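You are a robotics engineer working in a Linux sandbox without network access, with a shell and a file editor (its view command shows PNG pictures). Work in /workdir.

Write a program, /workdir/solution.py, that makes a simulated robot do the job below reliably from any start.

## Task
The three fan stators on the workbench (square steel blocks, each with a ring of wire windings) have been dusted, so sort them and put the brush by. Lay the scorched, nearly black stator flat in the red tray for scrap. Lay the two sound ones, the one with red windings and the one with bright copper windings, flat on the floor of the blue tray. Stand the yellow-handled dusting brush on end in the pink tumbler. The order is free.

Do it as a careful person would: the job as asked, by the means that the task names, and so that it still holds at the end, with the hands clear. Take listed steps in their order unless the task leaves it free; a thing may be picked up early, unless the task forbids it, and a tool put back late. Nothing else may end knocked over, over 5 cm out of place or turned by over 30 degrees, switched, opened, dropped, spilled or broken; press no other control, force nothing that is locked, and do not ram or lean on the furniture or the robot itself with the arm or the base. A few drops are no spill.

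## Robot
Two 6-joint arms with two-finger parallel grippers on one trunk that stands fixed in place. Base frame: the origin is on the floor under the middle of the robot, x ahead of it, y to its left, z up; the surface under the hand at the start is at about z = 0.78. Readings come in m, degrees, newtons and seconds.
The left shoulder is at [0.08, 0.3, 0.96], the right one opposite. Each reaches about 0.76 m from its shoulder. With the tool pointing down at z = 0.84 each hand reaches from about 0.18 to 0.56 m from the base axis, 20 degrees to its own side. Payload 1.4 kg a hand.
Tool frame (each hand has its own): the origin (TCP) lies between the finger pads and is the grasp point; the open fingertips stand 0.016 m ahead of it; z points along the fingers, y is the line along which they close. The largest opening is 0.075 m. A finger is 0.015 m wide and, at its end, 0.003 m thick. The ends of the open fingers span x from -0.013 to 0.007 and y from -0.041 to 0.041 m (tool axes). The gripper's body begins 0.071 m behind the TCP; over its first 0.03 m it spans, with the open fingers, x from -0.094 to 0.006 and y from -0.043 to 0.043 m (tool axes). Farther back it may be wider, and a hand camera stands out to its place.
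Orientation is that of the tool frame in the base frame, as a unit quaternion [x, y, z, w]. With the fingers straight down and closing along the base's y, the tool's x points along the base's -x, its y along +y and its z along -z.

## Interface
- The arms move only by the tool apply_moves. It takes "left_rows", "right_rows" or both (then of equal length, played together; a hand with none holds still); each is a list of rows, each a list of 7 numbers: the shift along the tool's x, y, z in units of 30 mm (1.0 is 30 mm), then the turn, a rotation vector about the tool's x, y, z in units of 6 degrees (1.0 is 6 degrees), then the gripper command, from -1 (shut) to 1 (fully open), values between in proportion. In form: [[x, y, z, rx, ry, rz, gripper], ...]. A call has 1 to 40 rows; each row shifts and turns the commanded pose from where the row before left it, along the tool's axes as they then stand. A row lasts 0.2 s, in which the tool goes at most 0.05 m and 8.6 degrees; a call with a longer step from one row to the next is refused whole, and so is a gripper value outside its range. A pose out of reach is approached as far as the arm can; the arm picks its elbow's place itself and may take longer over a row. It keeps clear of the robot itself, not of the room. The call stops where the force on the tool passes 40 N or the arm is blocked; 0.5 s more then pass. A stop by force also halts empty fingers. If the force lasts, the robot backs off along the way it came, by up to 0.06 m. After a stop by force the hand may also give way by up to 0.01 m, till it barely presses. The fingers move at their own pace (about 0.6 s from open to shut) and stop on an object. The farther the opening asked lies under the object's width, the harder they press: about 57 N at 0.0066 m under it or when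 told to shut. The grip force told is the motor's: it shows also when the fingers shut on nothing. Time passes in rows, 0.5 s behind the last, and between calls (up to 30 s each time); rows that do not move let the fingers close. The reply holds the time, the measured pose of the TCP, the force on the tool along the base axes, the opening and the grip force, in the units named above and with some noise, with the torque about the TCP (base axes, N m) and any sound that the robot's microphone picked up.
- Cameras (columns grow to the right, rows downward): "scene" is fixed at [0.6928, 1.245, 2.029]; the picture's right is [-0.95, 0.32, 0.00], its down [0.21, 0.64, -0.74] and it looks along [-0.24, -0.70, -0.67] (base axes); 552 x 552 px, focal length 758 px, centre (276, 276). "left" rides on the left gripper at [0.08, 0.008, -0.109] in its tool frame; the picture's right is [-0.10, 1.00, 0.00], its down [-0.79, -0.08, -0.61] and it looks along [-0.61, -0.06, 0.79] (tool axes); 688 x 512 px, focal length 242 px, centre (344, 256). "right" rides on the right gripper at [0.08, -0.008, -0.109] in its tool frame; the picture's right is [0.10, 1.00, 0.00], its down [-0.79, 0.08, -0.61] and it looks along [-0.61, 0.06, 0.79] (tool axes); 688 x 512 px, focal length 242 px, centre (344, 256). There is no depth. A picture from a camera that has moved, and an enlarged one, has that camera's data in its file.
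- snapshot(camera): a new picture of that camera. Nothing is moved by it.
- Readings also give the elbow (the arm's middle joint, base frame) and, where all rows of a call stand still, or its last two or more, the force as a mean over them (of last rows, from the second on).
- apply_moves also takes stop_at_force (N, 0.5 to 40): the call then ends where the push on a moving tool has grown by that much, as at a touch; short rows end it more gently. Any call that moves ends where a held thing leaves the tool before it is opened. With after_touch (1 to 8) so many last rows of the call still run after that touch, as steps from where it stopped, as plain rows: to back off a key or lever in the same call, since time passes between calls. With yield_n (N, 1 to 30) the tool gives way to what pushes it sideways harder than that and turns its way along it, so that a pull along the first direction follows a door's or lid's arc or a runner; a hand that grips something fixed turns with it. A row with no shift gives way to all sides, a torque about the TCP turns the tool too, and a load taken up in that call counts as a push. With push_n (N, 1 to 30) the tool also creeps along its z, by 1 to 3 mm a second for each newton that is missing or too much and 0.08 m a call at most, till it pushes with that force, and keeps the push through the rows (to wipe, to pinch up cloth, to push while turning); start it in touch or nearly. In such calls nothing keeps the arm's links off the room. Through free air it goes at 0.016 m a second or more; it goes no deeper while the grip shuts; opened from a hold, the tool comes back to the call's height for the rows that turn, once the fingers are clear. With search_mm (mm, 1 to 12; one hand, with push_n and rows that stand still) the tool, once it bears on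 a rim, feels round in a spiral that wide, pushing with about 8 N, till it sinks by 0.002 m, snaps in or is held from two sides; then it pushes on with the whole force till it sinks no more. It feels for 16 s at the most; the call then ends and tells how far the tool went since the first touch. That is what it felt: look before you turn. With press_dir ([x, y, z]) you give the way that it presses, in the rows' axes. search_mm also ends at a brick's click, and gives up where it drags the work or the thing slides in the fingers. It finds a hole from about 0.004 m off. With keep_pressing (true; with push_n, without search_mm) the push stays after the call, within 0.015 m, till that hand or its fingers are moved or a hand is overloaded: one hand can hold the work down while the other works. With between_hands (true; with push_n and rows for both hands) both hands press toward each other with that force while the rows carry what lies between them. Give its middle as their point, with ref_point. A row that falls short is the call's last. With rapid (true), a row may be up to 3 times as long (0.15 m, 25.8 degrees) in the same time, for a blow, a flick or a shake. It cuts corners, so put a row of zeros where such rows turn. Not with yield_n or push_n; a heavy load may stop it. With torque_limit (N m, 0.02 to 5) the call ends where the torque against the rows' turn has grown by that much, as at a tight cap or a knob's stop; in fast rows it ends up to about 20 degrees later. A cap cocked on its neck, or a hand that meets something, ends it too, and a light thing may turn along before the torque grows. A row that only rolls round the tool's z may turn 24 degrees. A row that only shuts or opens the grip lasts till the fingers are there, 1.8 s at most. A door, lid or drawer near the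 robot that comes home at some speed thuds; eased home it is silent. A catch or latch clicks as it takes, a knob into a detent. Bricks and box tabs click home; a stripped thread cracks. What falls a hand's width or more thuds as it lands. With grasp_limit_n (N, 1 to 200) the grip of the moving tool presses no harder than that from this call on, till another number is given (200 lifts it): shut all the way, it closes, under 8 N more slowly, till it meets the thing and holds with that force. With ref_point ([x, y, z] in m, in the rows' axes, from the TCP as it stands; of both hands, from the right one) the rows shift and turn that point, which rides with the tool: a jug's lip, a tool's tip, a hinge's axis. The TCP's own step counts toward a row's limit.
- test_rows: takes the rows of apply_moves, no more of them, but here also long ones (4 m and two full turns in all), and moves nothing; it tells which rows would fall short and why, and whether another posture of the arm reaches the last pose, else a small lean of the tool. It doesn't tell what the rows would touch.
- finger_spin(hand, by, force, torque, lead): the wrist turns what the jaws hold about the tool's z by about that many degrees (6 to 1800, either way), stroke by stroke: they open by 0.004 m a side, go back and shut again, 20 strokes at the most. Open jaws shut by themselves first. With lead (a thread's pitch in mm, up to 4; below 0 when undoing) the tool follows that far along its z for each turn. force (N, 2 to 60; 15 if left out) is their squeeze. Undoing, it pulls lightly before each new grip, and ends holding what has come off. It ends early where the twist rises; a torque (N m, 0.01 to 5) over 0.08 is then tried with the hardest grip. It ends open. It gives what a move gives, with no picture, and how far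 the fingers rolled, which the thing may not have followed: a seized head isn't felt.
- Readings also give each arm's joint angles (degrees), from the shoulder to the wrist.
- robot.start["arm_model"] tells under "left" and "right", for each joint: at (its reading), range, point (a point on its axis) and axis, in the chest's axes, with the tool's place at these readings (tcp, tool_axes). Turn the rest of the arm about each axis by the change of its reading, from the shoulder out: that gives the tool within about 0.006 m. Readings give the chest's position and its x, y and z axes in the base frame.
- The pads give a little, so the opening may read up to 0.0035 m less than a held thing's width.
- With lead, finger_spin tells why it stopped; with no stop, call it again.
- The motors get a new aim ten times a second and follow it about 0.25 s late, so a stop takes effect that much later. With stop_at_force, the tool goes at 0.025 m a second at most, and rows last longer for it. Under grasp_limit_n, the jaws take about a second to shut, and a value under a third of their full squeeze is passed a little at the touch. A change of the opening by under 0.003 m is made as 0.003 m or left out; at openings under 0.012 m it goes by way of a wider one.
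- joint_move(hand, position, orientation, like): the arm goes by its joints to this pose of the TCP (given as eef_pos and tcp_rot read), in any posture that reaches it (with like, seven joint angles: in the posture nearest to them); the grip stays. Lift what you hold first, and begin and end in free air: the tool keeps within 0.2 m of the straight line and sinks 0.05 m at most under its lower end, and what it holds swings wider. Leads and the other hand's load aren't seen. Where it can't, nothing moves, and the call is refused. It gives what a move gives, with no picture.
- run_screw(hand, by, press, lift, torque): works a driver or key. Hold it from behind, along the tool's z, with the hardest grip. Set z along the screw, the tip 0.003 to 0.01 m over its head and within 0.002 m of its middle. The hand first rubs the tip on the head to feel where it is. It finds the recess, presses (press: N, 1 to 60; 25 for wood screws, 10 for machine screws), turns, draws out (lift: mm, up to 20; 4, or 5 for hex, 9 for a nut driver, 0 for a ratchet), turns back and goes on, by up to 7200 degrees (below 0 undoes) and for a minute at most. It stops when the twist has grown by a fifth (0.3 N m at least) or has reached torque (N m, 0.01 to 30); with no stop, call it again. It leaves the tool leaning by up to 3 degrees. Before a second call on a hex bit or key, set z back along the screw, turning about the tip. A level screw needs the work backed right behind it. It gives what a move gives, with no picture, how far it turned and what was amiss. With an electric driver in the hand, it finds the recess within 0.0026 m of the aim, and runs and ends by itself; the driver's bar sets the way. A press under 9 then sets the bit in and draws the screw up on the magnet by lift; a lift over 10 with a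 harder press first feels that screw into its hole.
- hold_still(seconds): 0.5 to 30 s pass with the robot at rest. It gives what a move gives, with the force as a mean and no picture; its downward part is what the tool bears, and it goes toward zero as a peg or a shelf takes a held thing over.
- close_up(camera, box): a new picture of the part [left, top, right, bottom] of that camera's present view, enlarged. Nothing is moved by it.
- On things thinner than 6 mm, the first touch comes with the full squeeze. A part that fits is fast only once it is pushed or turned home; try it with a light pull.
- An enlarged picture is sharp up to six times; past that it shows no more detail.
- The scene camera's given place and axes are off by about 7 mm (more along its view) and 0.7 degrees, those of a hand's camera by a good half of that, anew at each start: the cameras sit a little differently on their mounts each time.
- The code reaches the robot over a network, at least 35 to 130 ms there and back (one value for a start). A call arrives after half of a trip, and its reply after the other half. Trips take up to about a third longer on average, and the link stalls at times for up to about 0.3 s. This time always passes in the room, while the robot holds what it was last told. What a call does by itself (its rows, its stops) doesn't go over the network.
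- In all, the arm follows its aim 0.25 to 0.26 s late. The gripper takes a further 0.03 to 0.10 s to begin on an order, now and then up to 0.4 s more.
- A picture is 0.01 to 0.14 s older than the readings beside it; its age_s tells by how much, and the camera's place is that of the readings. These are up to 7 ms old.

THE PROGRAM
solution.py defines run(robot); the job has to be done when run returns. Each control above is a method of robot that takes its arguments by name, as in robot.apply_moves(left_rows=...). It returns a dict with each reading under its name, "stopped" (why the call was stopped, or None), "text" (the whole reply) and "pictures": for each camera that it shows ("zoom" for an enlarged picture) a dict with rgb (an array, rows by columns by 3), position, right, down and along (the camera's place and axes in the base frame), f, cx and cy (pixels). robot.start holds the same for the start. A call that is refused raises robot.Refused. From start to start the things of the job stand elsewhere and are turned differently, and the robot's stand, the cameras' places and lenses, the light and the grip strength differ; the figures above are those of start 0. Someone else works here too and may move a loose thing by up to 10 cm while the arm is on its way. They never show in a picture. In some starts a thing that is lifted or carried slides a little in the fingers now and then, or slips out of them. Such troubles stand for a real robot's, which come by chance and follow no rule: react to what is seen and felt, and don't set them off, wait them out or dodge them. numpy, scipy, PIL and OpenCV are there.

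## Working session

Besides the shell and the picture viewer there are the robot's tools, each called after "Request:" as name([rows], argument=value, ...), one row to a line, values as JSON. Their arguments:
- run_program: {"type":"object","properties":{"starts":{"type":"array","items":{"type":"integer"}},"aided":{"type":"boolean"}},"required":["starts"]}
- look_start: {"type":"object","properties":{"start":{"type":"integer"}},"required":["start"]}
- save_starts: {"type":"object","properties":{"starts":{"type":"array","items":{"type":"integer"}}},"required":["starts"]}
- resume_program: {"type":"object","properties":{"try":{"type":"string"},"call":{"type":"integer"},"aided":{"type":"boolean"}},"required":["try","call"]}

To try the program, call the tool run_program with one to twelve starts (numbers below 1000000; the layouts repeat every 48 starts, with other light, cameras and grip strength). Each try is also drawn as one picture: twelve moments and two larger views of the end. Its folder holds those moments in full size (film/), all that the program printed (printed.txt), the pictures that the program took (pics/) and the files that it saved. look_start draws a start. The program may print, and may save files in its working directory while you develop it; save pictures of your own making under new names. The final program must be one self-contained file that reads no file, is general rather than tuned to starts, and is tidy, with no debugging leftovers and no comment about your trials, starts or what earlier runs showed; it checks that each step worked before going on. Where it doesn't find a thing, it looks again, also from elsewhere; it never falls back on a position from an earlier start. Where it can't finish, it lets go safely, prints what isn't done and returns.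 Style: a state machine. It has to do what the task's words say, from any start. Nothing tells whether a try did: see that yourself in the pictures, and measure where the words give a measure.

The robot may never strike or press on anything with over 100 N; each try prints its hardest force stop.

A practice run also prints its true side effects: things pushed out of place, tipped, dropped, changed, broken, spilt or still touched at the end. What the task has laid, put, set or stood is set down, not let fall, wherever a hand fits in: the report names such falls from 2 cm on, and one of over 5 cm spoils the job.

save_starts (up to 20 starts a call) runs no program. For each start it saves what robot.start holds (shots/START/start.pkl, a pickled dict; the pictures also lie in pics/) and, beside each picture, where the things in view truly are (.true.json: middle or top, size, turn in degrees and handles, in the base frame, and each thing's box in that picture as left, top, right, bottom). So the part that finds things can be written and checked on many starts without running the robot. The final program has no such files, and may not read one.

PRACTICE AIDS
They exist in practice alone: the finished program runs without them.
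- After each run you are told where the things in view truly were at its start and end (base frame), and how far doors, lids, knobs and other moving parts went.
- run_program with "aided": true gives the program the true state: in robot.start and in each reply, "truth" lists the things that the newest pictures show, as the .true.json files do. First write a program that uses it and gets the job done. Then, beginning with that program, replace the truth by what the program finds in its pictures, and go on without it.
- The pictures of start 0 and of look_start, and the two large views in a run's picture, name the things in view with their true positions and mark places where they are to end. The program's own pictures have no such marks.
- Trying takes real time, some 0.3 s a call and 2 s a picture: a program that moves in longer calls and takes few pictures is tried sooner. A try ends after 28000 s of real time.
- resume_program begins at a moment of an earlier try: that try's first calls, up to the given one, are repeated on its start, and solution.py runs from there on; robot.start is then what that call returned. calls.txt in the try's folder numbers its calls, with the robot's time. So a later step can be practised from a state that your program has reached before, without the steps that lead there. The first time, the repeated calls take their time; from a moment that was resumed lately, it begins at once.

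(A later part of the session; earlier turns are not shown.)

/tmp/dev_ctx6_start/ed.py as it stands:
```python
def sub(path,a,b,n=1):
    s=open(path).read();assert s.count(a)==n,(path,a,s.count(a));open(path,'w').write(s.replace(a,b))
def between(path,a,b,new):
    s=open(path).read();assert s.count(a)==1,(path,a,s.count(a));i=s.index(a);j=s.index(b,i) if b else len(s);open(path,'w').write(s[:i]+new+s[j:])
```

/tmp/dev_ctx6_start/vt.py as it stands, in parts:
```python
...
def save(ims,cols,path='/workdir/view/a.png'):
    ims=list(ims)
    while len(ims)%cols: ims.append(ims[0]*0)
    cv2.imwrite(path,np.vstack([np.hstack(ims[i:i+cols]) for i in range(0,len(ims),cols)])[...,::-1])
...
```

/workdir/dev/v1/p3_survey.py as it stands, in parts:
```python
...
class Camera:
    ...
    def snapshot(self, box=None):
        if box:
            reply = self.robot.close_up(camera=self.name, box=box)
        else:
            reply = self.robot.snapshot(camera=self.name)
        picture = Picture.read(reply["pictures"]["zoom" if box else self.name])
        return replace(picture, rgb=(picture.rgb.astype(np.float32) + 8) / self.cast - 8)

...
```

View /workdir/runs/057_start5046/film.png

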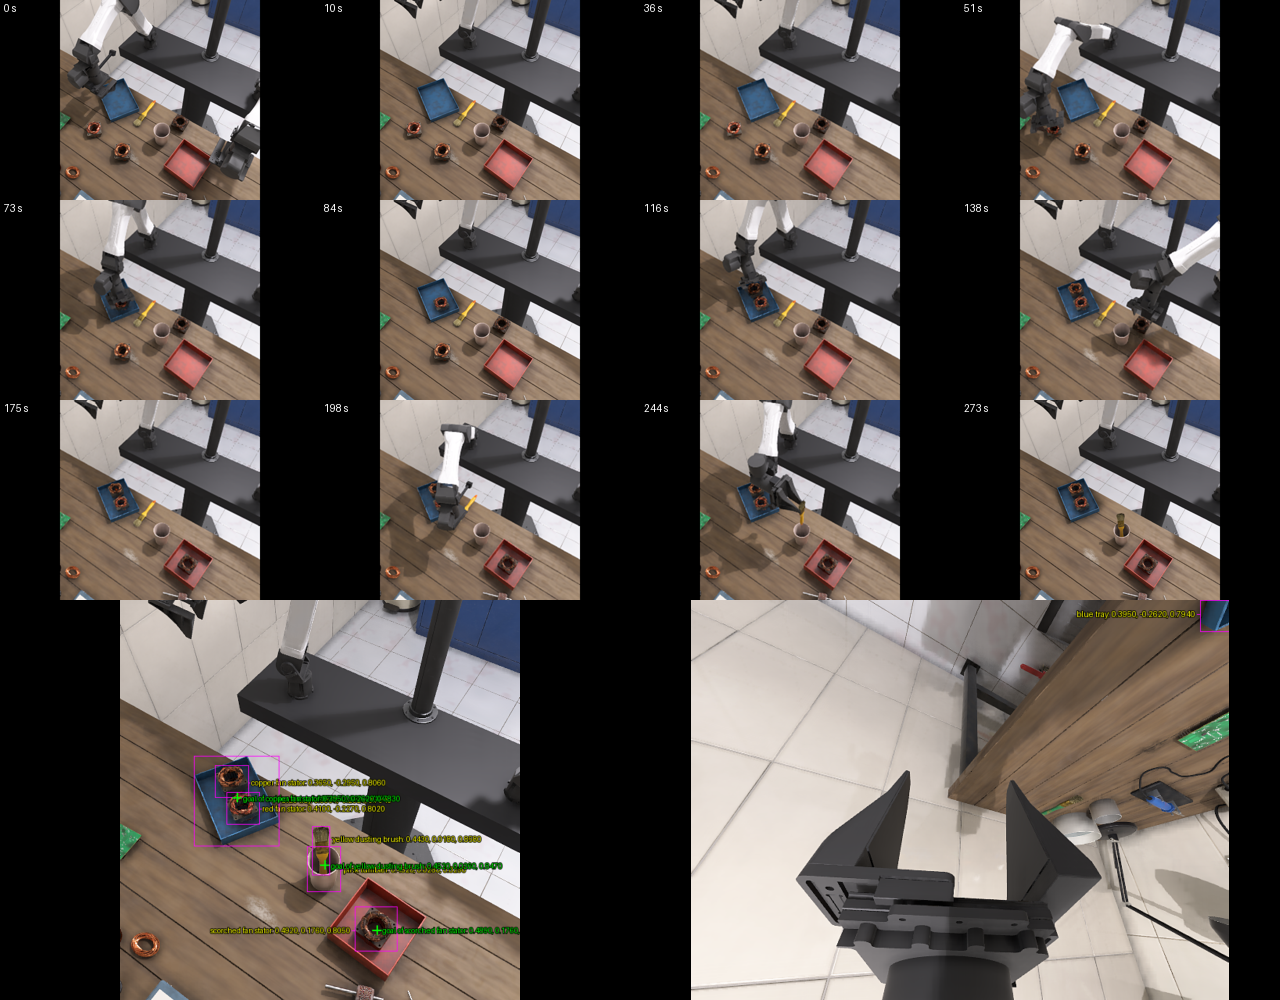

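Request:
run_program(starts=[5048,5049,5050,5051,5052,5053,5054,5055,5056,5057,5058,5059])

```text
start 5048: the program ran to its end; ended at 355 s after 368 calls; force stops 0; side effects: stator b scorched was dropped, not set down; scorched fan stator was let fall 73 cm into its place; picture: runs/058_start5048/film.png
truly, at the start (base frame, m): scorched fan stator middle [0.402, 0.041, 0.802], turned -156.0 degrees; red tray top [0.486, 0.277, 0.783], turned 108.0 degrees; red fan stator middle [0.554, -0.134, 0.799], turned 106.0 degrees; blue tray top [0.46, -0.322, 0.783], turned 20.0 degrees; copper fan stator middle [0.675, -0.042, 0.804], turned 110.0 degrees; yellow dusting brush middle [0.42, -0.068, 0.785], turned -9.0 degrees; pink tumbler middle [0.503, 0.068, 0.829], turned -107.0 degrees; blue tray middle [0.46, -0.322, 0.794], turned 20.0 degrees; red tray middle [0.486, 0.277, 0.805], turned 108.0 degrees; stator bolt middle [0.617, 0.35, 0.783], turned -130.0 degrees; fan rotor middle [0.667, 0.251, 0.796], turned -70.0 degrees; fan regulator board middle [0.68, -0.375, 0.788], turned -86.0 degrees; fan capacitor middle [0.65, 0.54, 0.787], turned -30.0 degrees
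truly, at the end (base frame, m): red tray top [0.486, 0.277, 0.783], turned 108.0 degrees; red fan stator middle [0.499, -0.309, 0.802], turned 113.0 degrees; blue tray top [0.46, -0.322, 0.783], turned 20.0 degrees; copper fan stator middle [0.429, -0.337, 0.806], turned 110.0 degrees; yellow dusting brush middle [0.525, 0.066, 0.862], turned -17.0 degrees; pink tumbler middle [0.507, 0.071, 0.829], turned -107.0 degrees
truly, parts that move: test key slides from 0 (shut) to 2 (open) mm: -0 at the start, -0 to -0 on the way, -0 at the end; tester power key slides from 0 (shut) to 2 (open) mm: -0 at the start, -0 to -0 on the way, -0 at the end; bench scale tare button slides from 0 (shut) to 2 (open) mm: -0 at the start, -0 to -0 on the way, -0 at the end
Stopped in CARRY: Stopped('stopped in row 10 (left hand): the held thing left the tool; the commanded pose is now the measured one')
Not done: the scorched stator is not in the red tray

start 5049: the program ran to its end; ended at 205 s after 187 calls; force stops 0; side effects: none; picture: runs/058_start5049/film.png
truly, at the start (base frame, m): scorched fan stator middle [0.394, 0.042, 0.802], turned 46.0 degrees; red tray top [0.344, 0.361, 0.783], turned 102.0 degrees; red fan stator middle [0.56, -0.118, 0.799], turned -171.0 degrees; blue tray top [0.329, -0.341, 0.783], turned 92.0 degrees; copper fan stator middle [0.532, -0.029, 0.804], turned -111.0 degrees; yellow dusting brush middle [0.311, -0.057, 0.785], turned -5.0 degrees; pink tumbler middle [0.571, 0.101, 0.829], turned 48.0 degrees; red tray middle [0.344, 0.361, 0.805], turned 102.0 degrees; blue tray middle [0.329, -0.341, 0.794], turned 92.0 degrees; stator bolt middle [0.517, 0.35, 0.783], turned -130.0 degrees; fan rotor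 middle [0.567, 0.251, 0.796], turned -70.0 degrees; fan regulator board middle [0.58, -0.375, 0.788], turned -86.0 degrees; stator bolt middle [0.585, 0.383, 0.783], turned -60.0 degrees; fan capacitor middle [0.55, 0.54, 0.787], turned -30.0 degrees; hank of copper wire middle [0.715, -0.145, 0.786], turned -80.0 degrees; hank of burnt wire middle [0.745, -0.225, 0.786], turned -80.0 degrees
truly, at the end (base frame, m): scorched fan stator middle [0.343, 0.366, 0.805], turned 102.0 degrees; red tray top [0.344, 0.361, 0.783], turned 102.0 degrees; red fan stator middle [0.331, -0.301, 0.802], turned 91.0 degrees; blue tray top [0.329, -0.341, 0.783], turned 92.0 degrees; copper fan stator middle [0.329, -0.376, 0.806], turned 90.0 degrees; yellow dusting brush middle [0.553, 0.099, 0.862], turned 179.0 degrees; pink tumbler middle [0.571, 0.101, 0.829], turned 48.0 degrees; blue tray middle [0.329, -0.341, 0.794], turned 92.0 degrees
truly, parts that move: bench scale tare button slides from 0 (shut) to 2 (open) mm: -0 at the start, -0 to -0 on the way, -0 at the end; test key slides from 0 (shut) to 2 (open) mm: -0 at the start, -0 to -0 on the way, -0 at the end; tester power key slides from 0 (shut) to 2 (open) mm: -0 at the start, -0 to -0 on the way, -0 at the end
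All done.

start 5050: the program ran to its end; ended at 193 s after 178 calls; force stops 0; side effects: none; picture: runs/058_start5050/film.png
truly, at the start (base frame, m): scorched fan stator middle [0.228, -0.199, 0.802], turned 53.0 degrees; red tray top [0.43, -0.136, 0.783], turned -140.0 degrees; red fan stator middle [0.243, -0.425, 0.799], turned -28.0 degrees; blue tray top [0.002, -0.497, 0.783], turned 30.0 degrees; copper fan stator middle [0.385, -0.425, 0.804], turned 93.0 degrees; yellow dusting brush middle [0.201, -0.283, 0.785], turned -41.0 degrees; pink tumbler middle [0.353, -0.268, 0.829], turned -166.0 degrees; red tray middle [0.43, -0.136, 0.805], turned -140.0 degrees; blue tray middle [0.002, -0.497, 0.794], turned 30.0 degrees; hank of copper wire middle [0.403, -0.608, 0.786], turned -125.0 degrees; fan rotor middle [0.578, -0.223, 0.796], turned -115.0 degrees; fan regulator board middle [0.145, -0.675, 0.788], turned -131.0 degrees; test key middle [0.537, -0.568, 0.832], slid to -0.0 (shut 0.0, open 0.002); hank of burnt wire middle [0.368, -0.686, 0.786], turned -125.0 degrees; stator bolt middle [0.613, -0.118, 0.783], turned -175.0 degrees; tester power key middle [0.573, -0.604, 0.832], slid to -0.0 (shut 0.0, open 0.002)
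truly, at the end (base frame, m): scorched fan stator middle [0.431, -0.138, 0.805], turned 40.0 degrees; red tray top [0.43, -0.136, 0.783], turned -140.0 degrees; red fan stator middle [-0.036, -0.521, 0.802], turned 118.0 degrees; blue tray top [0.002, -0.497, 0.783], turned 30.0 degrees; copper fan stator middle [0.048, -0.484, 0.806], turned 30.0 degrees; yellow dusting brush middle [0.349, -0.276, 0.859], turned -159.0 degrees; pink tumbler middle [0.358, -0.266, 0.829], turned -165.0 degrees; fan regulator board middle [0.145, -0.675, 0.788], turned -131.0 degrees; blue tray middle [0.002, -0.497, 0.794], turned 30.0 degrees; hank of copper wire middle [0.403, -0.608, 0.786], turned -125.0 degrees; hank of burnt wire middle [0.368, -0.686, 0.786], turned -125.0 degrees; lead of the bench iron middle [0.195, -0.83, 0.786]; bench scale tare button middle [0.395, -0.756, 0.799], slid to -0.0 (shut 0.0, open 0.002); test key middle [0.537, -0.568, 0.832], slid to -0.0 (shut 0.0, open 0.002); station power key middle [0.339, -0.905, 0.87], slid to -0.0 (shut 0.0, open 0.002); blue soldering iron middle [0.178, -0.949, 0.822], turned -45.0 degrees
truly, parts that move: test key slides from 0 (shut) to 2 (open) mm: -0 at the start, -0 to -0 on the way, -0 at the end; tester power key slides from 0 (shut) to 2 (open) mm: -0 at the start, -0 to -0 on the way, -0 at the end; bench scale tare button slides from 0 (shut) to 2 (open) mm: -0 at the start, -0 to -0 on the way, -0 at the end; station power key slides from 0 (shut) to 2 (open) mm: -0 at the start, -0 to -0 on the way, -0 at the end
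All done.

start 5051: the program ran to its end; ended at 240 s after 207 calls; force stops 0; side effects: none; picture: runs/058_start5051/film.png
truly, at the start (base frame, m): scorched fan stator middle [0.373, -0.011, 0.802], turned 19.0 degrees; red tray top [0.407, 0.286, 0.783], turned -177.0 degrees; red fan stator middle [0.57, -0.194, 0.799], turned 36.0 degrees; blue tray top [0.459, -0.38, 0.783], turned 102.0 degrees; copper fan stator middle [0.613, -0.054, 0.804], turned 14.0 degrees; yellow dusting brush middle [0.412, -0.116, 0.785], turned 156.0 degrees; pink tumbler middle [0.564, 0.079, 0.829], turned -99.0 degrees; red tray middle [0.407, 0.286, 0.805], turned -177.0 degrees; blue tray middle [0.459, -0.38, 0.794], turned 102.0 degrees; stator bolt middle [0.567, 0.3, 0.783], turned -130.0 degrees; fan rotor middle [0.617, 0.201, 0.796], turned -70.0 degrees; stator bolt middle [0.635, 0.333, 0.783], turned -60.0 degrees; fan regulator board middle [0.63, -0.425, 0.788], turned -86.0 degrees; fan capacitor middle [0.6, 0.49, 0.787], turned -30.0 degrees; hank of copper wire middle [0.765, -0.195, 0.786], turned -80.0 degrees; hank of burnt wire middle [0.795, -0.275, 0.786], turned -80.0 degrees
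truly, at the end (base frame, m): scorched fan stator middle [0.4, 0.29, 0.805], turned 94.0 degrees; red tray top [0.407, 0.286, 0.783], turned -177.0 degrees; red fan stator middle [0.465, -0.418, 0.802], turned -79.0 degrees; blue tray top [0.459, -0.38, 0.783], turned 102.0 degrees; copper fan stator middle [0.449, -0.338, 0.806], turned -77.0 degrees; yellow dusting brush middle [0.575, 0.094, 0.862], turned 56.0 degrees; pink tumbler middle [0.564, 0.079, 0.829], turned -99.0 degrees; blue tray middle [0.459, -0.38, 0.794], turned 102.0 degrees; red tray middle [0.407, 0.286, 0.805], turned -177.0 degrees
truly, parts that move: test key slides from 0 (shut) to 2 (open) mm: -0 at the start, -0 to -0 on the way, -0 at the end; bench scale tare button slides from 0 (shut) to 2 (open) mm: -0 at the start, -0 to -0 on the way, -0 at the end; tester power key slides from 0 (shut) to 2 (open) mm: -0 at the start, -0 to -0 on the way, -0 at the end
Stopped in LIFT: Stopped('stopped in row 7 (right hand): the held thing left the tool; the commanded pose is now the measured one')
All done.

start 5052: the program ran to its end; ended at 261 s after 224 calls; force stops 0; side effects: none; picture: runs/058_start5052/film.png
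truly, at the start (base frame, m): scorched fan stator middle [0.433, 0.069, 0.802], turned -110.0 degrees; red tray top [0.465, 0.332, 0.783], turned -37.0 degrees; red fan stator middle [0.59, -0.19, 0.799], turned 95.0 degrees; blue tray top [0.415, -0.307, 0.783], turned -77.0 degrees; copper fan stator middle [0.601, -0.066, 0.804], turned 145.0 degrees; yellow dusting brush middle [0.434, -0.083, 0.785], turned 129.0 degrees; pink tumbler middle [0.607, 0.094, 0.829], turned -115.0 degrees; blue tray middle [0.415, -0.307, 0.794], turned -77.0 degrees; red tray middle [0.465, 0.332, 0.805], turned -37.0 degrees; stator bolt middle [0.617, 0.35, 0.783], turned -130.0 degrees; fan rotor middle [0.667, 0.251, 0.796], turned -70.0 degrees; fan regulator board middle [0.68, -0.375, 0.788], turned -86.0 degrees; stator bolt middle [0.685, 0.383, 0.783], turned -60.0 degrees; fan capacitor middle [0.65, 0.54, 0.787], turned -30.0 degrees
truly, at the end (base frame, m): scorched fan stator middle [0.467, 0.332, 0.805], turned -127.0 degrees; red tray top [0.465, 0.332, 0.783], turned -37.0 degrees; red fan stator middle [0.419, -0.344, 0.802], turned 15.0 degrees; copper fan stator middle [0.408, -0.265, 0.806], turned 102.0 degrees; yellow dusting brush middle [0.6, 0.083, 0.858], turned -103.0 degrees; pink tumbler middle [0.607, 0.094, 0.829], turned -115.0 degrees; blue tray middle [0.415, -0.307, 0.794], turned -77.0 degrees
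truly, parts that move: test key slides from 0 (shut) to 2 (open) mm: -0 at the start, -0 to -0 on the way, -0 at the end; tester power key slides from 0 (shut) to 2 (open) mm: -0 at the start, -0 to -0 on the way, -0 at the end; station power key slides from 0 (shut) to 2 (open) mm: -0 at the start, -0 to -0 on the way, -0 at the end; bench scale tare button slides from 0 (shut) to 2 (open) mm: -0 at the start, -0 to -0 on the way, -0 at the end
All done.

start 5053: the program ran to its end; ended at 224 s after 199 calls; force stops 0; side effects: none; picture: runs/058_start5053/film.png
truly, at the start (base frame, m): scorched fan stator middle [0.451, 0.087, 0.802], turned 53.0 degrees; red tray top [0.348, 0.262, 0.783], turned 160.0 degrees; red fan stator middle [0.536, -0.124, 0.799], turned 88.0 degrees; blue tray top [0.392, -0.37, 0.783], turned -15.0 degrees; copper fan stator middle [0.537, -0.021, 0.804], turned -8.0 degrees; yellow dusting brush middle [0.316, -0.049, 0.785], turned 86.0 degrees; pink tumbler middle [0.595, 0.097, 0.829], turned -133.0 degrees; red tray middle [0.348, 0.262, 0.805], turned 160.0 degrees; blue tray middle [0.392, -0.37, 0.794], turned -15.0 degrees; stator bolt middle [0.517, 0.35, 0.783], turned -130.0 degrees; fan rotor middle [0.567, 0.251, 0.796], turned -70.0 degrees; fan regulator board middle [0.58, -0.375, 0.788], turned -86.0 degrees; stator bolt middle [0.585, 0.383, 0.783], turned -60.0 degrees; stator bolt middle [0.563, 0.447, 0.783], turned 20.0 degrees; stator bolt middle [0.599, 0.475, 0.783], turned -15.0 degrees; fan capacitor middle [0.55, 0.54, 0.787], turned -30.0 degrees
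truly, at the end (base frame, m): scorched fan stator middle [0.346, 0.262, 0.805], turned 68.0 degrees; red tray top [0.348, 0.262, 0.783], turned 160.0 degrees; red fan stator middle [0.429, -0.379, 0.802], turned 75.0 degrees; blue tray top [0.392, -0.37, 0.783], turned -15.0 degrees; copper fan stator middle [0.359, -0.362, 0.806], turned -17.0 degrees; yellow dusting brush middle [0.582, 0.098, 0.859], turned -154.0 degrees; pink tumbler middle [0.595, 0.097, 0.829], turned -133.0 degrees; blue tray middle [0.392, -0.37, 0.794], turned -15.0 degrees; red tray middle [0.348, 0.262, 0.805], turned 160.0 degrees
truly, parts that move: bench scale tare button slides from 0 (shut) to 2 (open) mm: -0 at the start, -0 to -0 on the way, -0 at the end; test key slides from 0 (shut) to 2 (open) mm: -0 at the start, -0 to -0 on the way, -0 at the end; tester power key slides from 0 (shut) to 2 (open) mm: -0 at the start, -0 to -0 on the way, -0 at the end
All done.

start 5054: the program ran to its end; ended at 205 s after 171 calls; force stops 0; side effects: none; picture: runs/058_start5054/film.png
truly, at the start (base frame, m): scorched fan stator middle [0.369, 0.125, 0.802], turned -14.0 degrees; red tray top [0.387, 0.303, 0.783], turned 131.0 degrees; red fan stator middle [0.596, -0.122, 0.799], turned -105.0 degrees; blue tray top [0.381, -0.216, 0.783], turned -95.0 degrees; copper fan stator middle [0.438, -0.028, 0.804], turned -107.0 degrees; yellow dusting brush middle [0.395, 0.049, 0.785], turned -6.0 degrees; pink tumbler middle [0.621, 0.128, 0.829], turned -63.0 degrees; red tray middle [0.387, 0.303, 0.805], turned 131.0 degrees; blue tray middle [0.381, -0.216, 0.794], turned -95.0 degrees; fan rotor middle [0.617, 0.301, 0.796], turned -70.0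 degrees; fan regulator board middle [0.63, -0.325, 0.788], turned -86.0 degrees; fan capacitor middle [0.6, 0.59, 0.787], turned -30.0 degrees; lead of the bench iron middle [0.775, -0.399, 0.786]; hank of burnt wire middle [0.795, -0.175, 0.786], turned -80.0 degrees; hank of copper wire middle [0.765, -0.095, 0.786], turned -80.0 degrees
truly, at the end (base frame, m): scorched fan stator middle [0.383, 0.304, 0.805], turned 41.0 degrees; red tray top [0.387, 0.303, 0.783], turned 131.0 degrees; red fan stator middle [0.374, -0.267, 0.802], turned -5.0 degrees; copper fan stator middle [0.381, -0.173, 0.806], turned -95.0 degrees; yellow dusting brush middle [0.638, 0.138, 0.862], turned 36.0 degrees; pink tumbler middle [0.623, 0.127, 0.829], turned -63.0 degrees; red tray middle [0.387, 0.303, 0.805], turned 131.0 degrees
truly, parts that move: test key slides from 0 (shut) to 2 (open) mm: -0 at the start, -0 to -0 on the way, -0 at the end; tester power key slides from 0 (shut) to 2 (open) mm: -0 at the start, -0 to -0 on the way, -0 at the end; bench scale tare button slides from 0 (shut) to 2 (open) mm: -0 at the start, -0 to -0 on the way, -0 at the end; third right small parts cabinet drawer slides from 0 (shut) to 125 (open) mm: 0 at the start, 0 to 0 on the way, 0 at the end; bottom right small parts cabinet drawer slides from 0 (shut) to 125 (open) mm: 0 at the start, 0 to 0 on the way, 0 at the end; second right small parts cabinet drawer slides from 0 (shut) to 125 (open) mm: 0 at the start, 0 to 0 on the way, 0 at the end
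All done.

start 5055: the program ran to its end; ended at 249 s after 209 calls; force stops 0; side effects: none; picture: runs/058_start5055/film.png
truly, at the start (base frame, m): scorched fan stator middle [0.532, 0.043, 0.802], turned -101.0 degrees; red tray top [0.426, 0.297, 0.783], turned 62.0 degrees; red fan stator middle [0.677, -0.236, 0.799], turned 53.0 degrees; blue tray top [0.45, -0.267, 0.783], turned -87.0 degrees; copper fan stator middle [0.571, -0.043, 0.804], turned -80.0 degrees; yellow dusting brush middle [0.428, -0.11, 0.785], turned 0.0 degrees; pink tumbler middle [0.672, -0.026, 0.829], turned -45.0 degrees; red tray middle [0.426, 0.297, 0.805], turned 62.0 degrees; blue tray middle [0.45, -0.267, 0.794], turned -87.0 degrees; stator bolt middle [0.617, 0.3, 0.783], turned -130.0 degrees; fan rotor middle [0.667, 0.201, 0.796], turned -70.0 degrees; stator bolt middle [0.663, 0.397, 0.783], turned 20.0 degrees; stator bolt middle [0.685, 0.333, 0.783], turned -60.0 degrees; fan regulator board middle [0.68, -0.425, 0.788], turned -86.0 degrees; stator bolt middle [0.699, 0.425, 0.783], turned -15.0 degrees; hank of copper wire middle [0.815, -0.195, 0.786], turned -80.0 degrees
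truly, at the end (base frame, m): scorched fan stator middle [0.425, 0.298, 0.805], turned -28.0 degrees; red tray top [0.426, 0.297, 0.783], turned 62.0 degrees; red fan stator middle [0.443, -0.235, 0.802], turned -178.0 degrees; blue tray top [0.45, -0.267, 0.783], turned -87.0 degrees; copper fan stator middle [0.456, -0.302, 0.806], turned -177.0 degrees; yellow dusting brush middle [0.693, -0.029, 0.862], turned -18.0 degrees; pink tumbler middle [0.675, -0.024, 0.829], turned -45.0 degrees
truly, parts that move: test key slides from 0 (shut) to 2 (open) mm: -0 at the start, -0 to -0 on the way, -0 at the end; station power key slides from 0 (shut) to 2 (open) mm: -0 at the start, -0 to -0 on the way, -0 at the end; tester power key slides from 0 (shut) to 2 (open) mm: -0 at the start, -0 to -0 on the way, -0 at the end; third right small parts cabinet drawer slides from 0 (shut) to 125 (open) mm: 0 at the start, 0 to 0 on the way, 0 at the end
All done.

start 5056: the program ran to its end; ended at 218 s after 186 calls; force stops 0; side effects: none; picture: runs/058_start5056/film.png
truly, at the start (base frame, m): scorched fan stator middle [0.312, 0.146, 0.802], turned -172.0 degrees; red tray top [0.408, 0.35, 0.783], turned 11.0 degrees; red fan stator middle [0.565, -0.037, 0.799], turned 26.0 degrees; blue tray top [0.398, -0.263, 0.783], turned 177.0 degrees; copper fan stator middle [0.393, -0.009, 0.804], turned 43.0 degrees; yellow dusting brush middle [0.287, 0.004, 0.785], turned -109.0 degrees; pink tumbler middle [0.435, 0.168, 0.829], turned 136.0 degrees; red tray middle [0.408, 0.35, 0.805], turned 11.0 degrees; blue tray middle [0.398, -0.263, 0.794], turned 177.0 degrees; fan rotor middle [0.567, 0.301, 0.796], turned -70.0 degrees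; stator bolt middle [0.517, 0.4, 0.783], turned -130.0 degrees; fan regulator board middle [0.58, -0.325, 0.788], turned -86.0 degrees; stator bolt middle [0.563, 0.497, 0.783], turned 20.0 degrees; stator bolt middle [0.599, 0.525, 0.783], turned -15.0 degrees; fan capacitor middle [0.55, 0.59, 0.787], turned -30.0 degrees; lead of the bench iron middle [0.725, -0.399, 0.786]
truly, at the end (base frame, m): scorched fan stator middle [0.408, 0.351, 0.805], turned -170.0 degrees; red tray top [0.408, 0.35, 0.783], turned 11.0 degrees; red fan stator middle [0.36, -0.263, 0.802], turned -3.0 degrees; blue tray top [0.398, -0.263, 0.783], turned 177.0 degrees; copper fan stator middle [0.445, -0.27, 0.806], turned -93.0 degrees; yellow dusting brush middle [0.423, 0.166, 0.859], turned 147.0 degrees; pink tumbler middle [0.437, 0.167, 0.829], turned 137.0 degrees; red tray middle [0.408, 0.35, 0.805], turned 11.0 degrees
truly, parts that move: bench scale tare button slides from 0 (shut) to 2 (open) mm: -0 at the start, -0 to -0 on the way, -0 at the end; test key slides from 0 (shut) to 2 (open) mm: -0 at the start, -0 to -0 on the way, -0 at the end; tester power key slides from 0 (shut) to 2 (open) mm: -0 at the start, -0 to -0 on the way, -0 at the end; station power key slides from 0 (shut) to 2 (open) mm: -0 at the start, -0 to -0 on the way, -0 at the end
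All done.

start 5057: the program ran to its end; ended at 197 s after 186 calls; force stops 0; side effects: none; picture: runs/058_start5057/film.png
truly, at the start (base frame, m): scorched fan stator middle [0.421, 0.046, 0.802], turned -51.0 degrees; red tray top [0.385, 0.28, 0.783], turned -45.0 degrees; red fan stator middle [0.619, -0.148, 0.799], turned 170.0 degrees; blue tray top [0.428, -0.336, 0.783], turned -169.0 degrees; copper fan stator middle [0.501, -0.1, 0.804], turned 164.0 degrees; yellow dusting brush middle [0.359, -0.136, 0.785], turned 38.0 degrees; pink tumbler middle [0.647, 0.102, 0.829], turned 56.0 degrees; red tray middle [0.385, 0.28, 0.805], turned -45.0 degrees; blue tray middle [0.428, -0.336, 0.794], turned -169.0 degrees; stator bolt middle [0.567, 0.35, 0.783], turned -130.0 degrees; fan rotor middle [0.617, 0.251, 0.796], turned -70.0 degrees; fan regulator board middle [0.63, -0.375, 0.788], turned -86.0 degrees; fan capacitor middle [0.6, 0.54, 0.787], turned -30.0 degrees; hank of copper wire middle [0.765, -0.145, 0.786], turned -80.0 degrees; hank of burnt wire middle [0.795, -0.225, 0.786], turned -80.0 degrees; lead of the bench iron middle [0.775, -0.449, 0.786]
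truly, at the end (base frame, m): scorched fan stator middle [0.384, 0.281, 0.805], turned -46.0 degrees; red tray top [0.385, 0.28, 0.783], turned -45.0 degrees; red fan stator middle [0.388, -0.346, 0.802], turned -169.0 degrees; blue tray top [0.428, -0.336, 0.783], turned -169.0 degrees; copper fan stator middle [0.465, -0.329, 0.806], turned -168.0 degrees; yellow dusting brush middle [0.651, 0.12, 0.862], turned 80.0 degrees; pink tumbler middle [0.647, 0.102, 0.829], turned 56.0 degrees; blue tray middle [0.428, -0.336, 0.794], turned -169.0 degrees; red tray middle [0.385, 0.28, 0.805], turned -45.0 degrees
truly, parts that move: test key slides from 0 (shut) to 2 (open) mm: -0 at the start, -0 to -0 on the way, -0 at the end; tester power key slides from 0 (shut) to 2 (open) mm: -0 at the start, -0 to -0 on the way, -0 at the end; bench scale tare button slides from 0 (shut) to 2 (open) mm: -0 at the start, -0 to -0 on the way, -0 at the end
All done.

start 5058: the program ran to its end; ended at 223 s after 188 calls; force stops 0; side effects: none; picture: runs/058_start5058/film.png
truly, at the start (base frame, m): scorched fan stator middle [0.377, 0.045, 0.802], turned 78.0 degrees; red tray top [0.406, 0.239, 0.783], turned -104.0 degrees; red fan stator middle [0.564, -0.167, 0.799], turned -9.0 degrees; blue tray top [0.382, -0.338, 0.783], turned 166.0 degrees; copper fan stator middle [0.567, -0.077, 0.804], turned -100.0 degrees; yellow dusting brush middle [0.416, -0.123, 0.785], turned 29.0 degrees; pink tumbler middle [0.501, 0.047, 0.829], turned -89.0 degrees; blue tray middle [0.382, -0.338, 0.794], turned 166.0 degrees; red tray middle [0.406, 0.239, 0.805], turned -104.0 degrees; stator bolt middle [0.517, 0.3, 0.783], turned -130.0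 degrees; fan rotor middle [0.567, 0.201, 0.796], turned -70.0 degrees; stator bolt middle [0.563, 0.397, 0.783], turned 20.0 degrees; stator bolt middle [0.585, 0.333, 0.783], turned -60.0 degrees; fan regulator board middle [0.58, -0.425, 0.788], turned -86.0 degrees; stator bolt middle [0.599, 0.425, 0.783], turned -15.0 degrees; fan capacitor middle [0.55, 0.49, 0.787], turned -30.0 degrees
truly, at the end (base frame, m): scorched fan stator middle [0.411, 0.238, 0.805], turned 77.0 degrees; red tray top [0.406, 0.239, 0.783], turned -104.0 degrees; red fan stator middle [0.359, -0.332, 0.802], turned 76.0 degrees; blue tray top [0.382, -0.338, 0.783], turned 166.0 degrees; copper fan stator middle [0.432, -0.353, 0.806], turned -103.0 degrees; yellow dusting brush middle [0.49, 0.048, 0.858], turned -157.0 degrees; pink tumbler middle [0.503, 0.049, 0.829], turned -89.0 degrees; blue tray middle [0.382, -0.338, 0.794], turned 166.0 degrees; red tray middle [0.406, 0.239, 0.805], turned -104.0 degrees
truly, parts that move: bench scale tare button slides from 0 (shut) to 2 (open) mm: -0 at the start, -0 to -0 on the way, -0 at the end; test key slides from 0 (shut) to 2 (open) mm: -0 at the start, -0 to -0 on the way, -0 at the end; tester power key slides from 0 (shut) to 2 (open) mm: -0 at the start, -0 to -0 on the way, -0 at the end
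All done.

start 5059: the program ran to its end; ended at 301 s after 250 calls; force stops 0; side effects: none; picture: runs/058_start5059/film.png
truly, at the start (base frame, m): scorched fan stator middle [0.308, -0.042, 0.802], turned 76.0 degrees; red tray top [0.397, 0.293, 0.783], turned -24.0 degrees; red fan stator middle [0.561, -0.225, 0.799], turned 95.0 degrees; blue tray top [0.305, -0.415, 0.783], turned 92.0 degrees; copper fan stator middle [0.472, -0.134, 0.804], turned -87.0 degrees; yellow dusting brush middle [0.401, -0.113, 0.785], turned -85.0 degrees; pink tumbler middle [0.479, 0.132, 0.829], turned 171.0 degrees; red tray middle [0.397, 0.293, 0.805], turned -24.0 degrees; stator bolt middle [0.517, 0.3, 0.783], turned -130.0 degrees; blue tray middle [0.305, -0.415, 0.794], turned 92.0 degrees; fan rotor middle [0.567, 0.201, 0.796], turned -70.0 degrees; stator bolt middle [0.585, 0.333, 0.783], turned -60.0 degrees; fan regulator board middle [0.58, -0.425, 0.788], turned -86.0 degrees; fan capacitor middle [0.55, 0.49, 0.787], turned -30.0 degrees; hank of copper wire middle [0.715, -0.195, 0.786], turned -80.0 degrees; hank of burnt wire middle [0.745, -0.275, 0.786], turned -80.0 degrees
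truly, at the end (base frame, m): scorched fan stator middle [0.393, 0.294, 0.805], turned 156.0 degrees; red tray top [0.397, 0.293, 0.783], turned -24.0 degrees; red fan stator middle [0.304, -0.455, 0.802], turned 4.0 degrees; copper fan stator middle [0.303, -0.373, 0.806], turned -179.0 degrees; yellow dusting brush middle [0.462, 0.131, 0.862], turned -171.0 degrees; pink tumbler middle [0.48, 0.134, 0.829], turned 171.0 degrees; blue tray middle [0.305, -0.415, 0.794], turned 92.0 degrees; red tray middle [0.397, 0.293, 0.805], turned -24.0 degrees
truly, parts that move: bench scale tare button slides from 0 (shut) to 2 (open) mm: -0 at the start, -0 to -0 on the way, -0 at the end; test key slides from 0 (shut) to 2 (open) mm: -0 at the start, -0 to -0 on the way, -0 at the end; tester power key slides from 0 (shut) to 2 (open) mm: -0 at the start, -0 to -0 on the way, -0 at the end
Stopped in LIFT: Stopped('stopped in row 8 (left hand): the held thing left the tool; the commanded pose is now the measured one')
Stopped in LIFT: Stopped('stopped in row 8 (right hand): the held thing left the tool; the commanded pose is now the measured one')
Stopped in CARRY: Stopped('stopped in row 6 (right hand): the held thing left the tool; the commanded pose is now the measured one')
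All done.
```

View /workdir/runs/058_start5048/film.png

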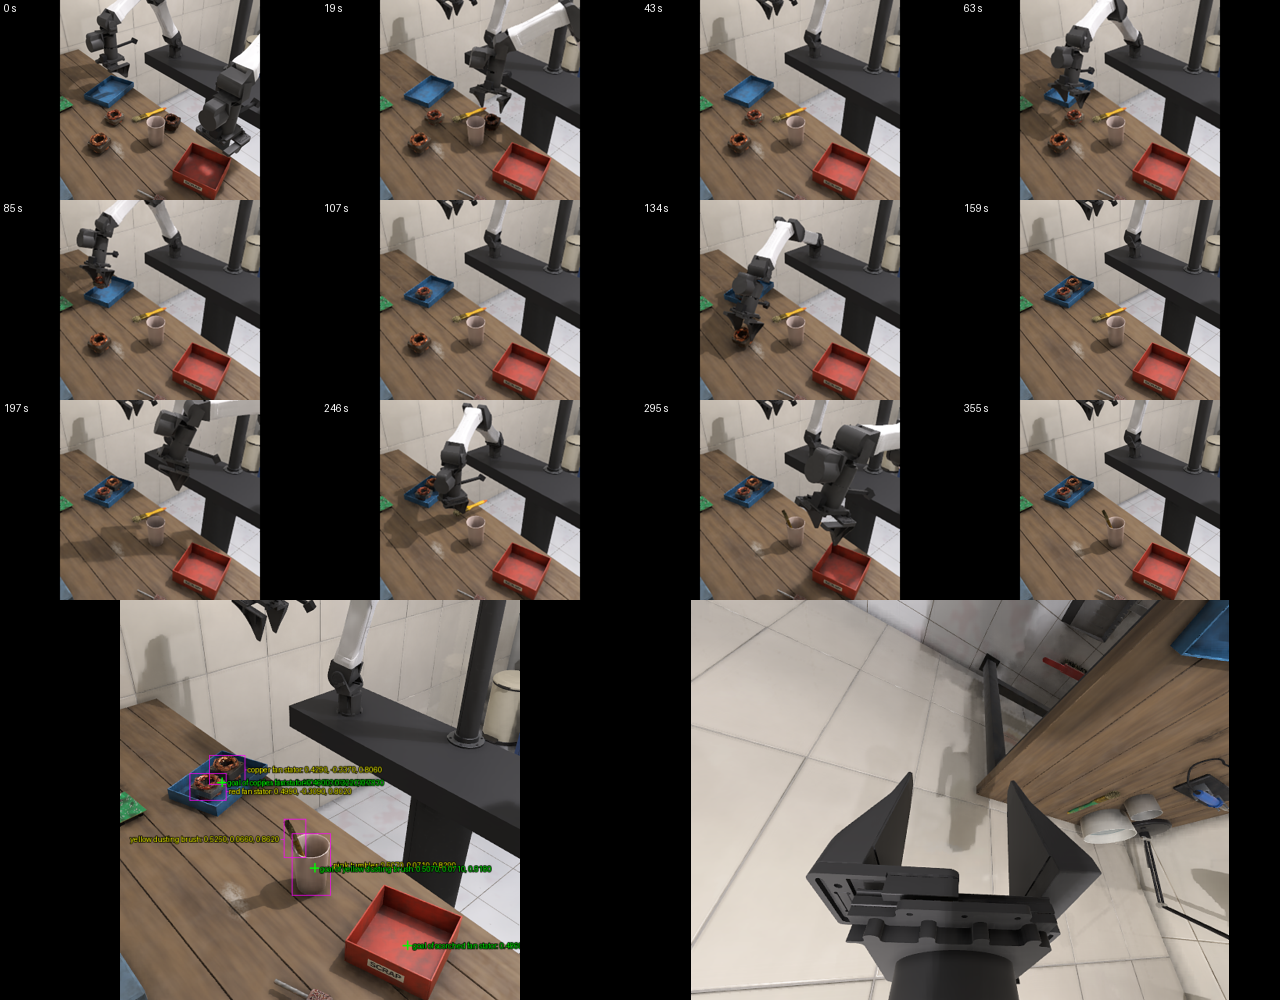

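```bash
cd /workdir; sed -n 1,45p runs/058_start5048/calls.txt | awk '{printf "%s:%s:%s ",$1,$2,substr($4,1,2)}'; echo; ls runs/058_start5048/pics | grep png | head -30 | tr '\n' ' '; cat dev/p3_survey.py | sed -n 1,110p
```

```text
1:1.5:ap 2:5.2:ap 3:6.5:ap 4:10.0:ap 5:10.1:sn 6:10.3:sn 7:10.6:cl 8:10.8:cl 9:11.2:cl 10:11.7:cl 11:12.1:cl 12:12.6:cl 13:13.2:cl 14:19.5:ap 15:19.5:sn 16:20.4:ap 17:20.5:cl 18:21.8:ap 19:22.7:ap 20:22.8:cl 21:23.7:ap 22:24.4:ap 23:25.2:ap 24:26.1:ap 25:26.8:ap 26:28.8:ap 27:29.7:ap 28:31.1:ap 29:33.3:ap 30:34.3:ap 31:34.4:cl 32:37.5:ap 33:39.3:ap 34:43.3:ap 35:43.3:sn 36:43.6:cl 37:43.8:cl 38:44.2:cl 39:44.6:cl 40:45.0:cl 41:45.5:cl 42:45.9:cl 43:46.3:cl 44:47.2:cl 45:47.9:cl 
000_left.png 000_right.png 000_scene.png 006_scene.png 007_scene.png 008_zoom.png 009_zoom.png 010_zoom.png 011_zoom.png 012_zoom.png 013_zoom.png 014_zoom.png 017_left.png 019_zoom.png 022_zoom.png 035_zoom.png 041_scene.png 042_zoom.png 043_zoom.png 044_zoom.png 045_zoom.png 046_zoom.png 047_zoom.png 048_zoom.png 049_zoom.png 050_zoom.png 051_zoom.png 052_zoom.png 053_zoom.png 055_zoom.png from p2_vision import *
#--

# ---------------------------------------------------------------- cameras

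# The least match with which a thing counts as seen.
SEEN = {"stator": 0.42, "brush": 0.45, "tumbler": 0.4, "tray": 0.38}
SURE = 0.55
SEEN_IN_HAND = {"stator": 0.3, "brush": 0.45}

ROLLING_RANGE = 0.35  # how far a stator may lie from where it was missed

# Glow and hue of each stator's windings, and how much these vary.
WINDING_COLOURS = {"scorched stator": (0.1, 0.11), "red stator": (0.85, 0.24),
                   "copper stator": (0.75, 0.08)}
WINDING_SPREAD = np.array([0.2, 0.06])

# Distances from a stator's known place, and how much they speak against its name, for each camera.
STAYING = {"scene": ([0.02, 0.04], [-25, 0]), "hand": ([0.035, 0.07, 0.15], [-25, 0, 15])}


class Camera:
    """A camera on a hand, or the scene camera that watches both, with its stated place put right."""

    def __init__(self, robot, name, hand=None, watched=()):
        self.robot, self.name, self.hand, self.watched = robot, name, hand, watched
        self.whole = Picture.read(robot.start["pictures"][name])
        self.seat = hand.stated.inverse() @ self.whole.pose if hand else self.whole.pose
        self.cast = colour_cast(self.whole)
        self.error, self.trust = ORIGIN, 0.0

    @property
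    def pose(self):
        return (self.hand.pose if self.hand else ORIGIN) @ self.seat @ self.error

    def snapshot(self, box=None):
        if box:
            reply = self.robot.close_up(camera=self.name, box=box)
        else:
            reply = self.robot.snapshot(camera=self.name)
        picture = Picture.read(reply["pictures"]["zoom" if box else self.name])
        return replace(picture, rgb=(picture.rgb.astype(np.float32) + 8) / self.cast - 8)

    def put_right(self, picture):
        belief = self.hand.pose @ self.hand.stated.inverse() if self.hand else ORIGIN
        return replace(picture, pose=belief @ picture.pose @ self.error)

    def calibrate(self):
        """Find the camera's true seat from the empty fingers or the trunk, until that is sure."""
        if self.trust > (0.9 if self.hand else 0.4):
            return
        picture = self.snapshot()
        if self.hand:
            marks = finger_marks(self.hand.stated, self.hand.gap)
            error, match = mount_error(picture, marks, 0.004, 0.3)
        else:
            error, match = mount_error(picture, plate_marks(picture.pose.p), 0.007, 0.5)
        if match > max(self.trust, 0.3):
            self.error, self.trust = error, match

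    def overview(self):
        picture = self.put_right(self.snapshot())
        return View(picture, 1.25 * (picture.pose.p[2] - BENCH))

    def view(self, thing, margin, others=()):
        """An enlarged view of a thing and a margin round it; None if that is out of the picture."""
        whole = replace(self.whole, pose=self.pose)
        radius = norm(thing.half[:2]) + margin
        outline = [circle(12, radius, z) for z in (-radius / 2, radius / 2)]
        pixels = whole.project(thing.pose.p + np.concatenate(outline))
        low = np.clip(pixels.min(axis=0), 0, whole.size).astype(int)
        high = np.clip(pixels.max(axis=0), 0, whole.size).astype(int)
        if (high - low).min() < 12:
            return None
        small = (high - low).max() < 0.75 * whole.size.max()
        picture = self.snapshot([*low.tolist(), *high.tolist()] if small else None)
        if self.hand:
            balls = carried(self.hand.pose, self.hand.arm.hand_balls(self.hand.gap)[:-3])
        else:
            balls = np.concatenate([hand.balls() for hand in self.watched])
        solids = [trunk_distance] + [other.distance for other in others
                                     if norm(other.pose.p - thing.pose.p) < 0.25]
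        return View(self.put_right(picture), norm(thing.pose.p - whole.pose.p), solids, balls)


def levelled(thing, pivot):
    """The thing turned about a pivot till the one of its axes that is most upright is quite so."""
    axis = thing.pose.R[:, np.abs(thing.pose.R[2]).argmax()]
    if abs(axis[2]) < 0.98:
        return thing
    righting = turn(np.cross(axis * np.sign(axis[2]), UP))
    return Thing(thing.name, Pose(pivot + righting @ (thing.pose.p - pivot), righting @ thing.pose.R))


class Survey:
    """What one camera makes out of the job's things from where it is."""

    def __init__(self, camera, known, clues):
        self.camera, self.known, self.clues = camera, known, clues
        self.overview = camera.overview()
        self.found = {}
        self.stators = []  # each with its view, not yet named
        for name in ("tumbler", "red tray", "blue tray"):
            self.keep(*self.best_lying(name))
        self.find_stators()
        self.find_brush()

    def keep(self, thing, match):
        if thing and match > SEEN[thing.kind]:
            self.found[thing.name] = thing
```

```bash
cd /workdir; cat > solution.py <<'E'
import sys
sys.path.insert(0,'/workdir/dev')
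import ed
import numpy as np
from PIL import Image
def run(robot):
    r=robot.start
    s=robot.snapshot(camera='scene')['pictures']['scene']
    Image.fromarray(s['rgb']).save('look.png')
    print({k:r.get(k) for k in('left_eef_pos','left_tcp_rot')})
E
grep -n "wood" dev/p2_vision.py dev/p3_survey.py; grep -n "def sample" -A22 dev/p2_vision.py; grep -n "^class View" -A32 dev/p2_vision.py
```

```text
dev/p2_vision.py:75:    """What each pixel looks like, at mm pixels a millimetre; the wood in view trims the tint."""
dev/p2_vision.py:77:    wood = (np.abs(tint - WOOD) < 0.11).all(axis=-1)
dev/p2_vision.py:79:    if wood.mean() > 0.1:
dev/p2_vision.py:80:        tint -= np.median(tint[wood], axis=0) - WOOD
dev/p2_vision.py:81:        usual_light = np.median(light[wood])
dev/p2_vision.py:107:        "wood": ramp(norm(tint - WOOD), 0.13, 0.08),
132:    def sample(self, name, pixels, haze):
133-        """A map, blurred by haze millimetres, at rows of pixels."""
134-        spots = (pixels - 0.5).astype(np.float32)
135-        return cv2.remap(self.map(name, haze), spots, None, cv2.INTER_LINEAR)
136-
137-    def shows(self, points):
138-        pixels = self.picture.project(points)
139-        shown = ((pixels > 1) & (pixels < self.picture.size - 1)).all(axis=-1)
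140-        for solid in self.solids:
141-            shown &= unblocked(points, self.eye, solid, last=0.15)
142-        if self.balls is not None:
143-            shown &= sight_room(points, self.eye, self.balls) > 0.004
144-        return shown
145-
146-    def match(self, marks, poses, haze):
147-        """How well the picture bears out a thing's marks at each pose; 1 at the very best."""
148-        total = np.zeros(len(poses.p))
149-        for mark in marks:
150-            pixels = self.picture.project(poses.to_world(mark.points))
151-            if mark.feature == "edge":
152-                ahead = self.picture.project(poses.to_world(mark.points + 0.001 * mark.along))
153-                u, v = np.moveaxis(ahead - pixels, -1, 0)
154-                values = ((v * v - u * u) * self.sample("edge cos", pixels, haze)
113:class View:
114-    """A picture made ready for finding things at about a distance from its camera.
115-
116-    Solids (distance functions) and balls are what may stand in the way.
117-    """
118-
119-    def __init__(self, picture, distance, solids=(), balls=None):
120-        self.picture = picture.shrunk(min(1.0, FINEST * distance / picture.focal))
121-        self.eye = picture.pose.p
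122-        self.mm = self.picture.focal / distance / 1000
123-        self.maps = feature_maps(self.picture.rgb, self.mm)
124-        self.blurred = {}
125-        self.solids, self.balls = solids, balls
126-
127-    def map(self, name, haze):
128-        if (name, haze) not in self.blurred:
129-            self.blurred[name, haze] = blur(self.maps[name].astype(np.float32), haze * self.mm)
130-        return self.blurred[name, haze]
131-
132-    def sample(self, name, pixels, haze):
133-        """A map, blurred by haze millimetres, at rows of pixels."""
134-        spots = (pixels - 0.5).astype(np.float32)
135-        return cv2.remap(self.map(name, haze), spots, None, cv2.INTER_LINEAR)
136-
137-    def shows(self, points):
138-        pixels = self.picture.project(points)
139-        shown = ((pixels > 1) & (pixels < self.picture.size - 1)).all(axis=-1)
140-        for solid in self.solids:
141-            shown &= unblocked(points, self.eye, solid, last=0.15)
142-        if self.balls is not None:
143-            shown &= sight_room(points, self.eye, self.balls) > 0.004
144-        return shown
145-
```

Request:
resume_program(try="058_start5048", call=32, aided=true)

```text
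start 5048: the program ran to its end; ended at 38 s after 1 calls; force stops 0; side effects: stator b scorched was dropped, not set down; scorched fan stator was let fall 73 cm into its place; picture: runs/059_start5048/film.png
truly, at the start (base frame, m): scorched fan stator middle [0.402, 0.041, 0.802], turned -156.0 degrees; red tray top [0.486, 0.277, 0.783], turned 108.0 degrees; red fan stator middle [0.554, -0.134, 0.799], turned 106.0 degrees; blue tray top [0.46, -0.322, 0.783], turned 20.0 degrees; copper fan stator middle [0.675, -0.042, 0.804], turned 110.0 degrees; yellow dusting brush middle [0.42, -0.068, 0.785], turned -9.0 degrees; pink tumbler middle [0.503, 0.068, 0.829], turned -107.0 degrees; blue tray middle [0.46, -0.322, 0.794], turned 20.0 degrees; red tray middle [0.486, 0.277, 0.805], turned 108.0 degrees; stator bolt middle [0.617, 0.35, 0.783], turned -130.0 degrees; fan rotor middle [0.667, 0.251, 0.796], turned -70.0 degrees; fan regulator board middle [0.68, -0.375, 0.788], turned -86.0 degrees; fan capacitor middle [0.65, 0.54, 0.787], turned -30.0 degrees
truly, at the end (base frame, m): scorched fan stator middle [0.222, 0.042, 0.086], turned 132.0 degrees; red tray top [0.486, 0.277, 0.783], turned 108.0 degrees; red fan stator middle [0.554, -0.134, 0.799], turned 106.0 degrees; blue tray top [0.46, -0.322, 0.783], turned 20.0 degrees; copper fan stator middle [0.675, -0.042, 0.804], turned 110.0 degrees; yellow dusting brush middle [0.42, -0.068, 0.785], turned -9.0 degrees; pink tumbler middle [0.503, 0.068, 0.829], turned -107.0 degrees; red tray middle [0.486, 0.277, 0.805], turned 108.0 degrees; fan rotor middle [0.667, 0.251, 0.796], turned -70.0 degrees; stator bolt middle [0.617, 0.35, 0.783], turned -130.0 degrees
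{'left_eef_pos': [0.4275, 0.1588, 0.9378], 'left_tcp_rot': [-0.389, 0.904, 0.064, 0.167]}
```

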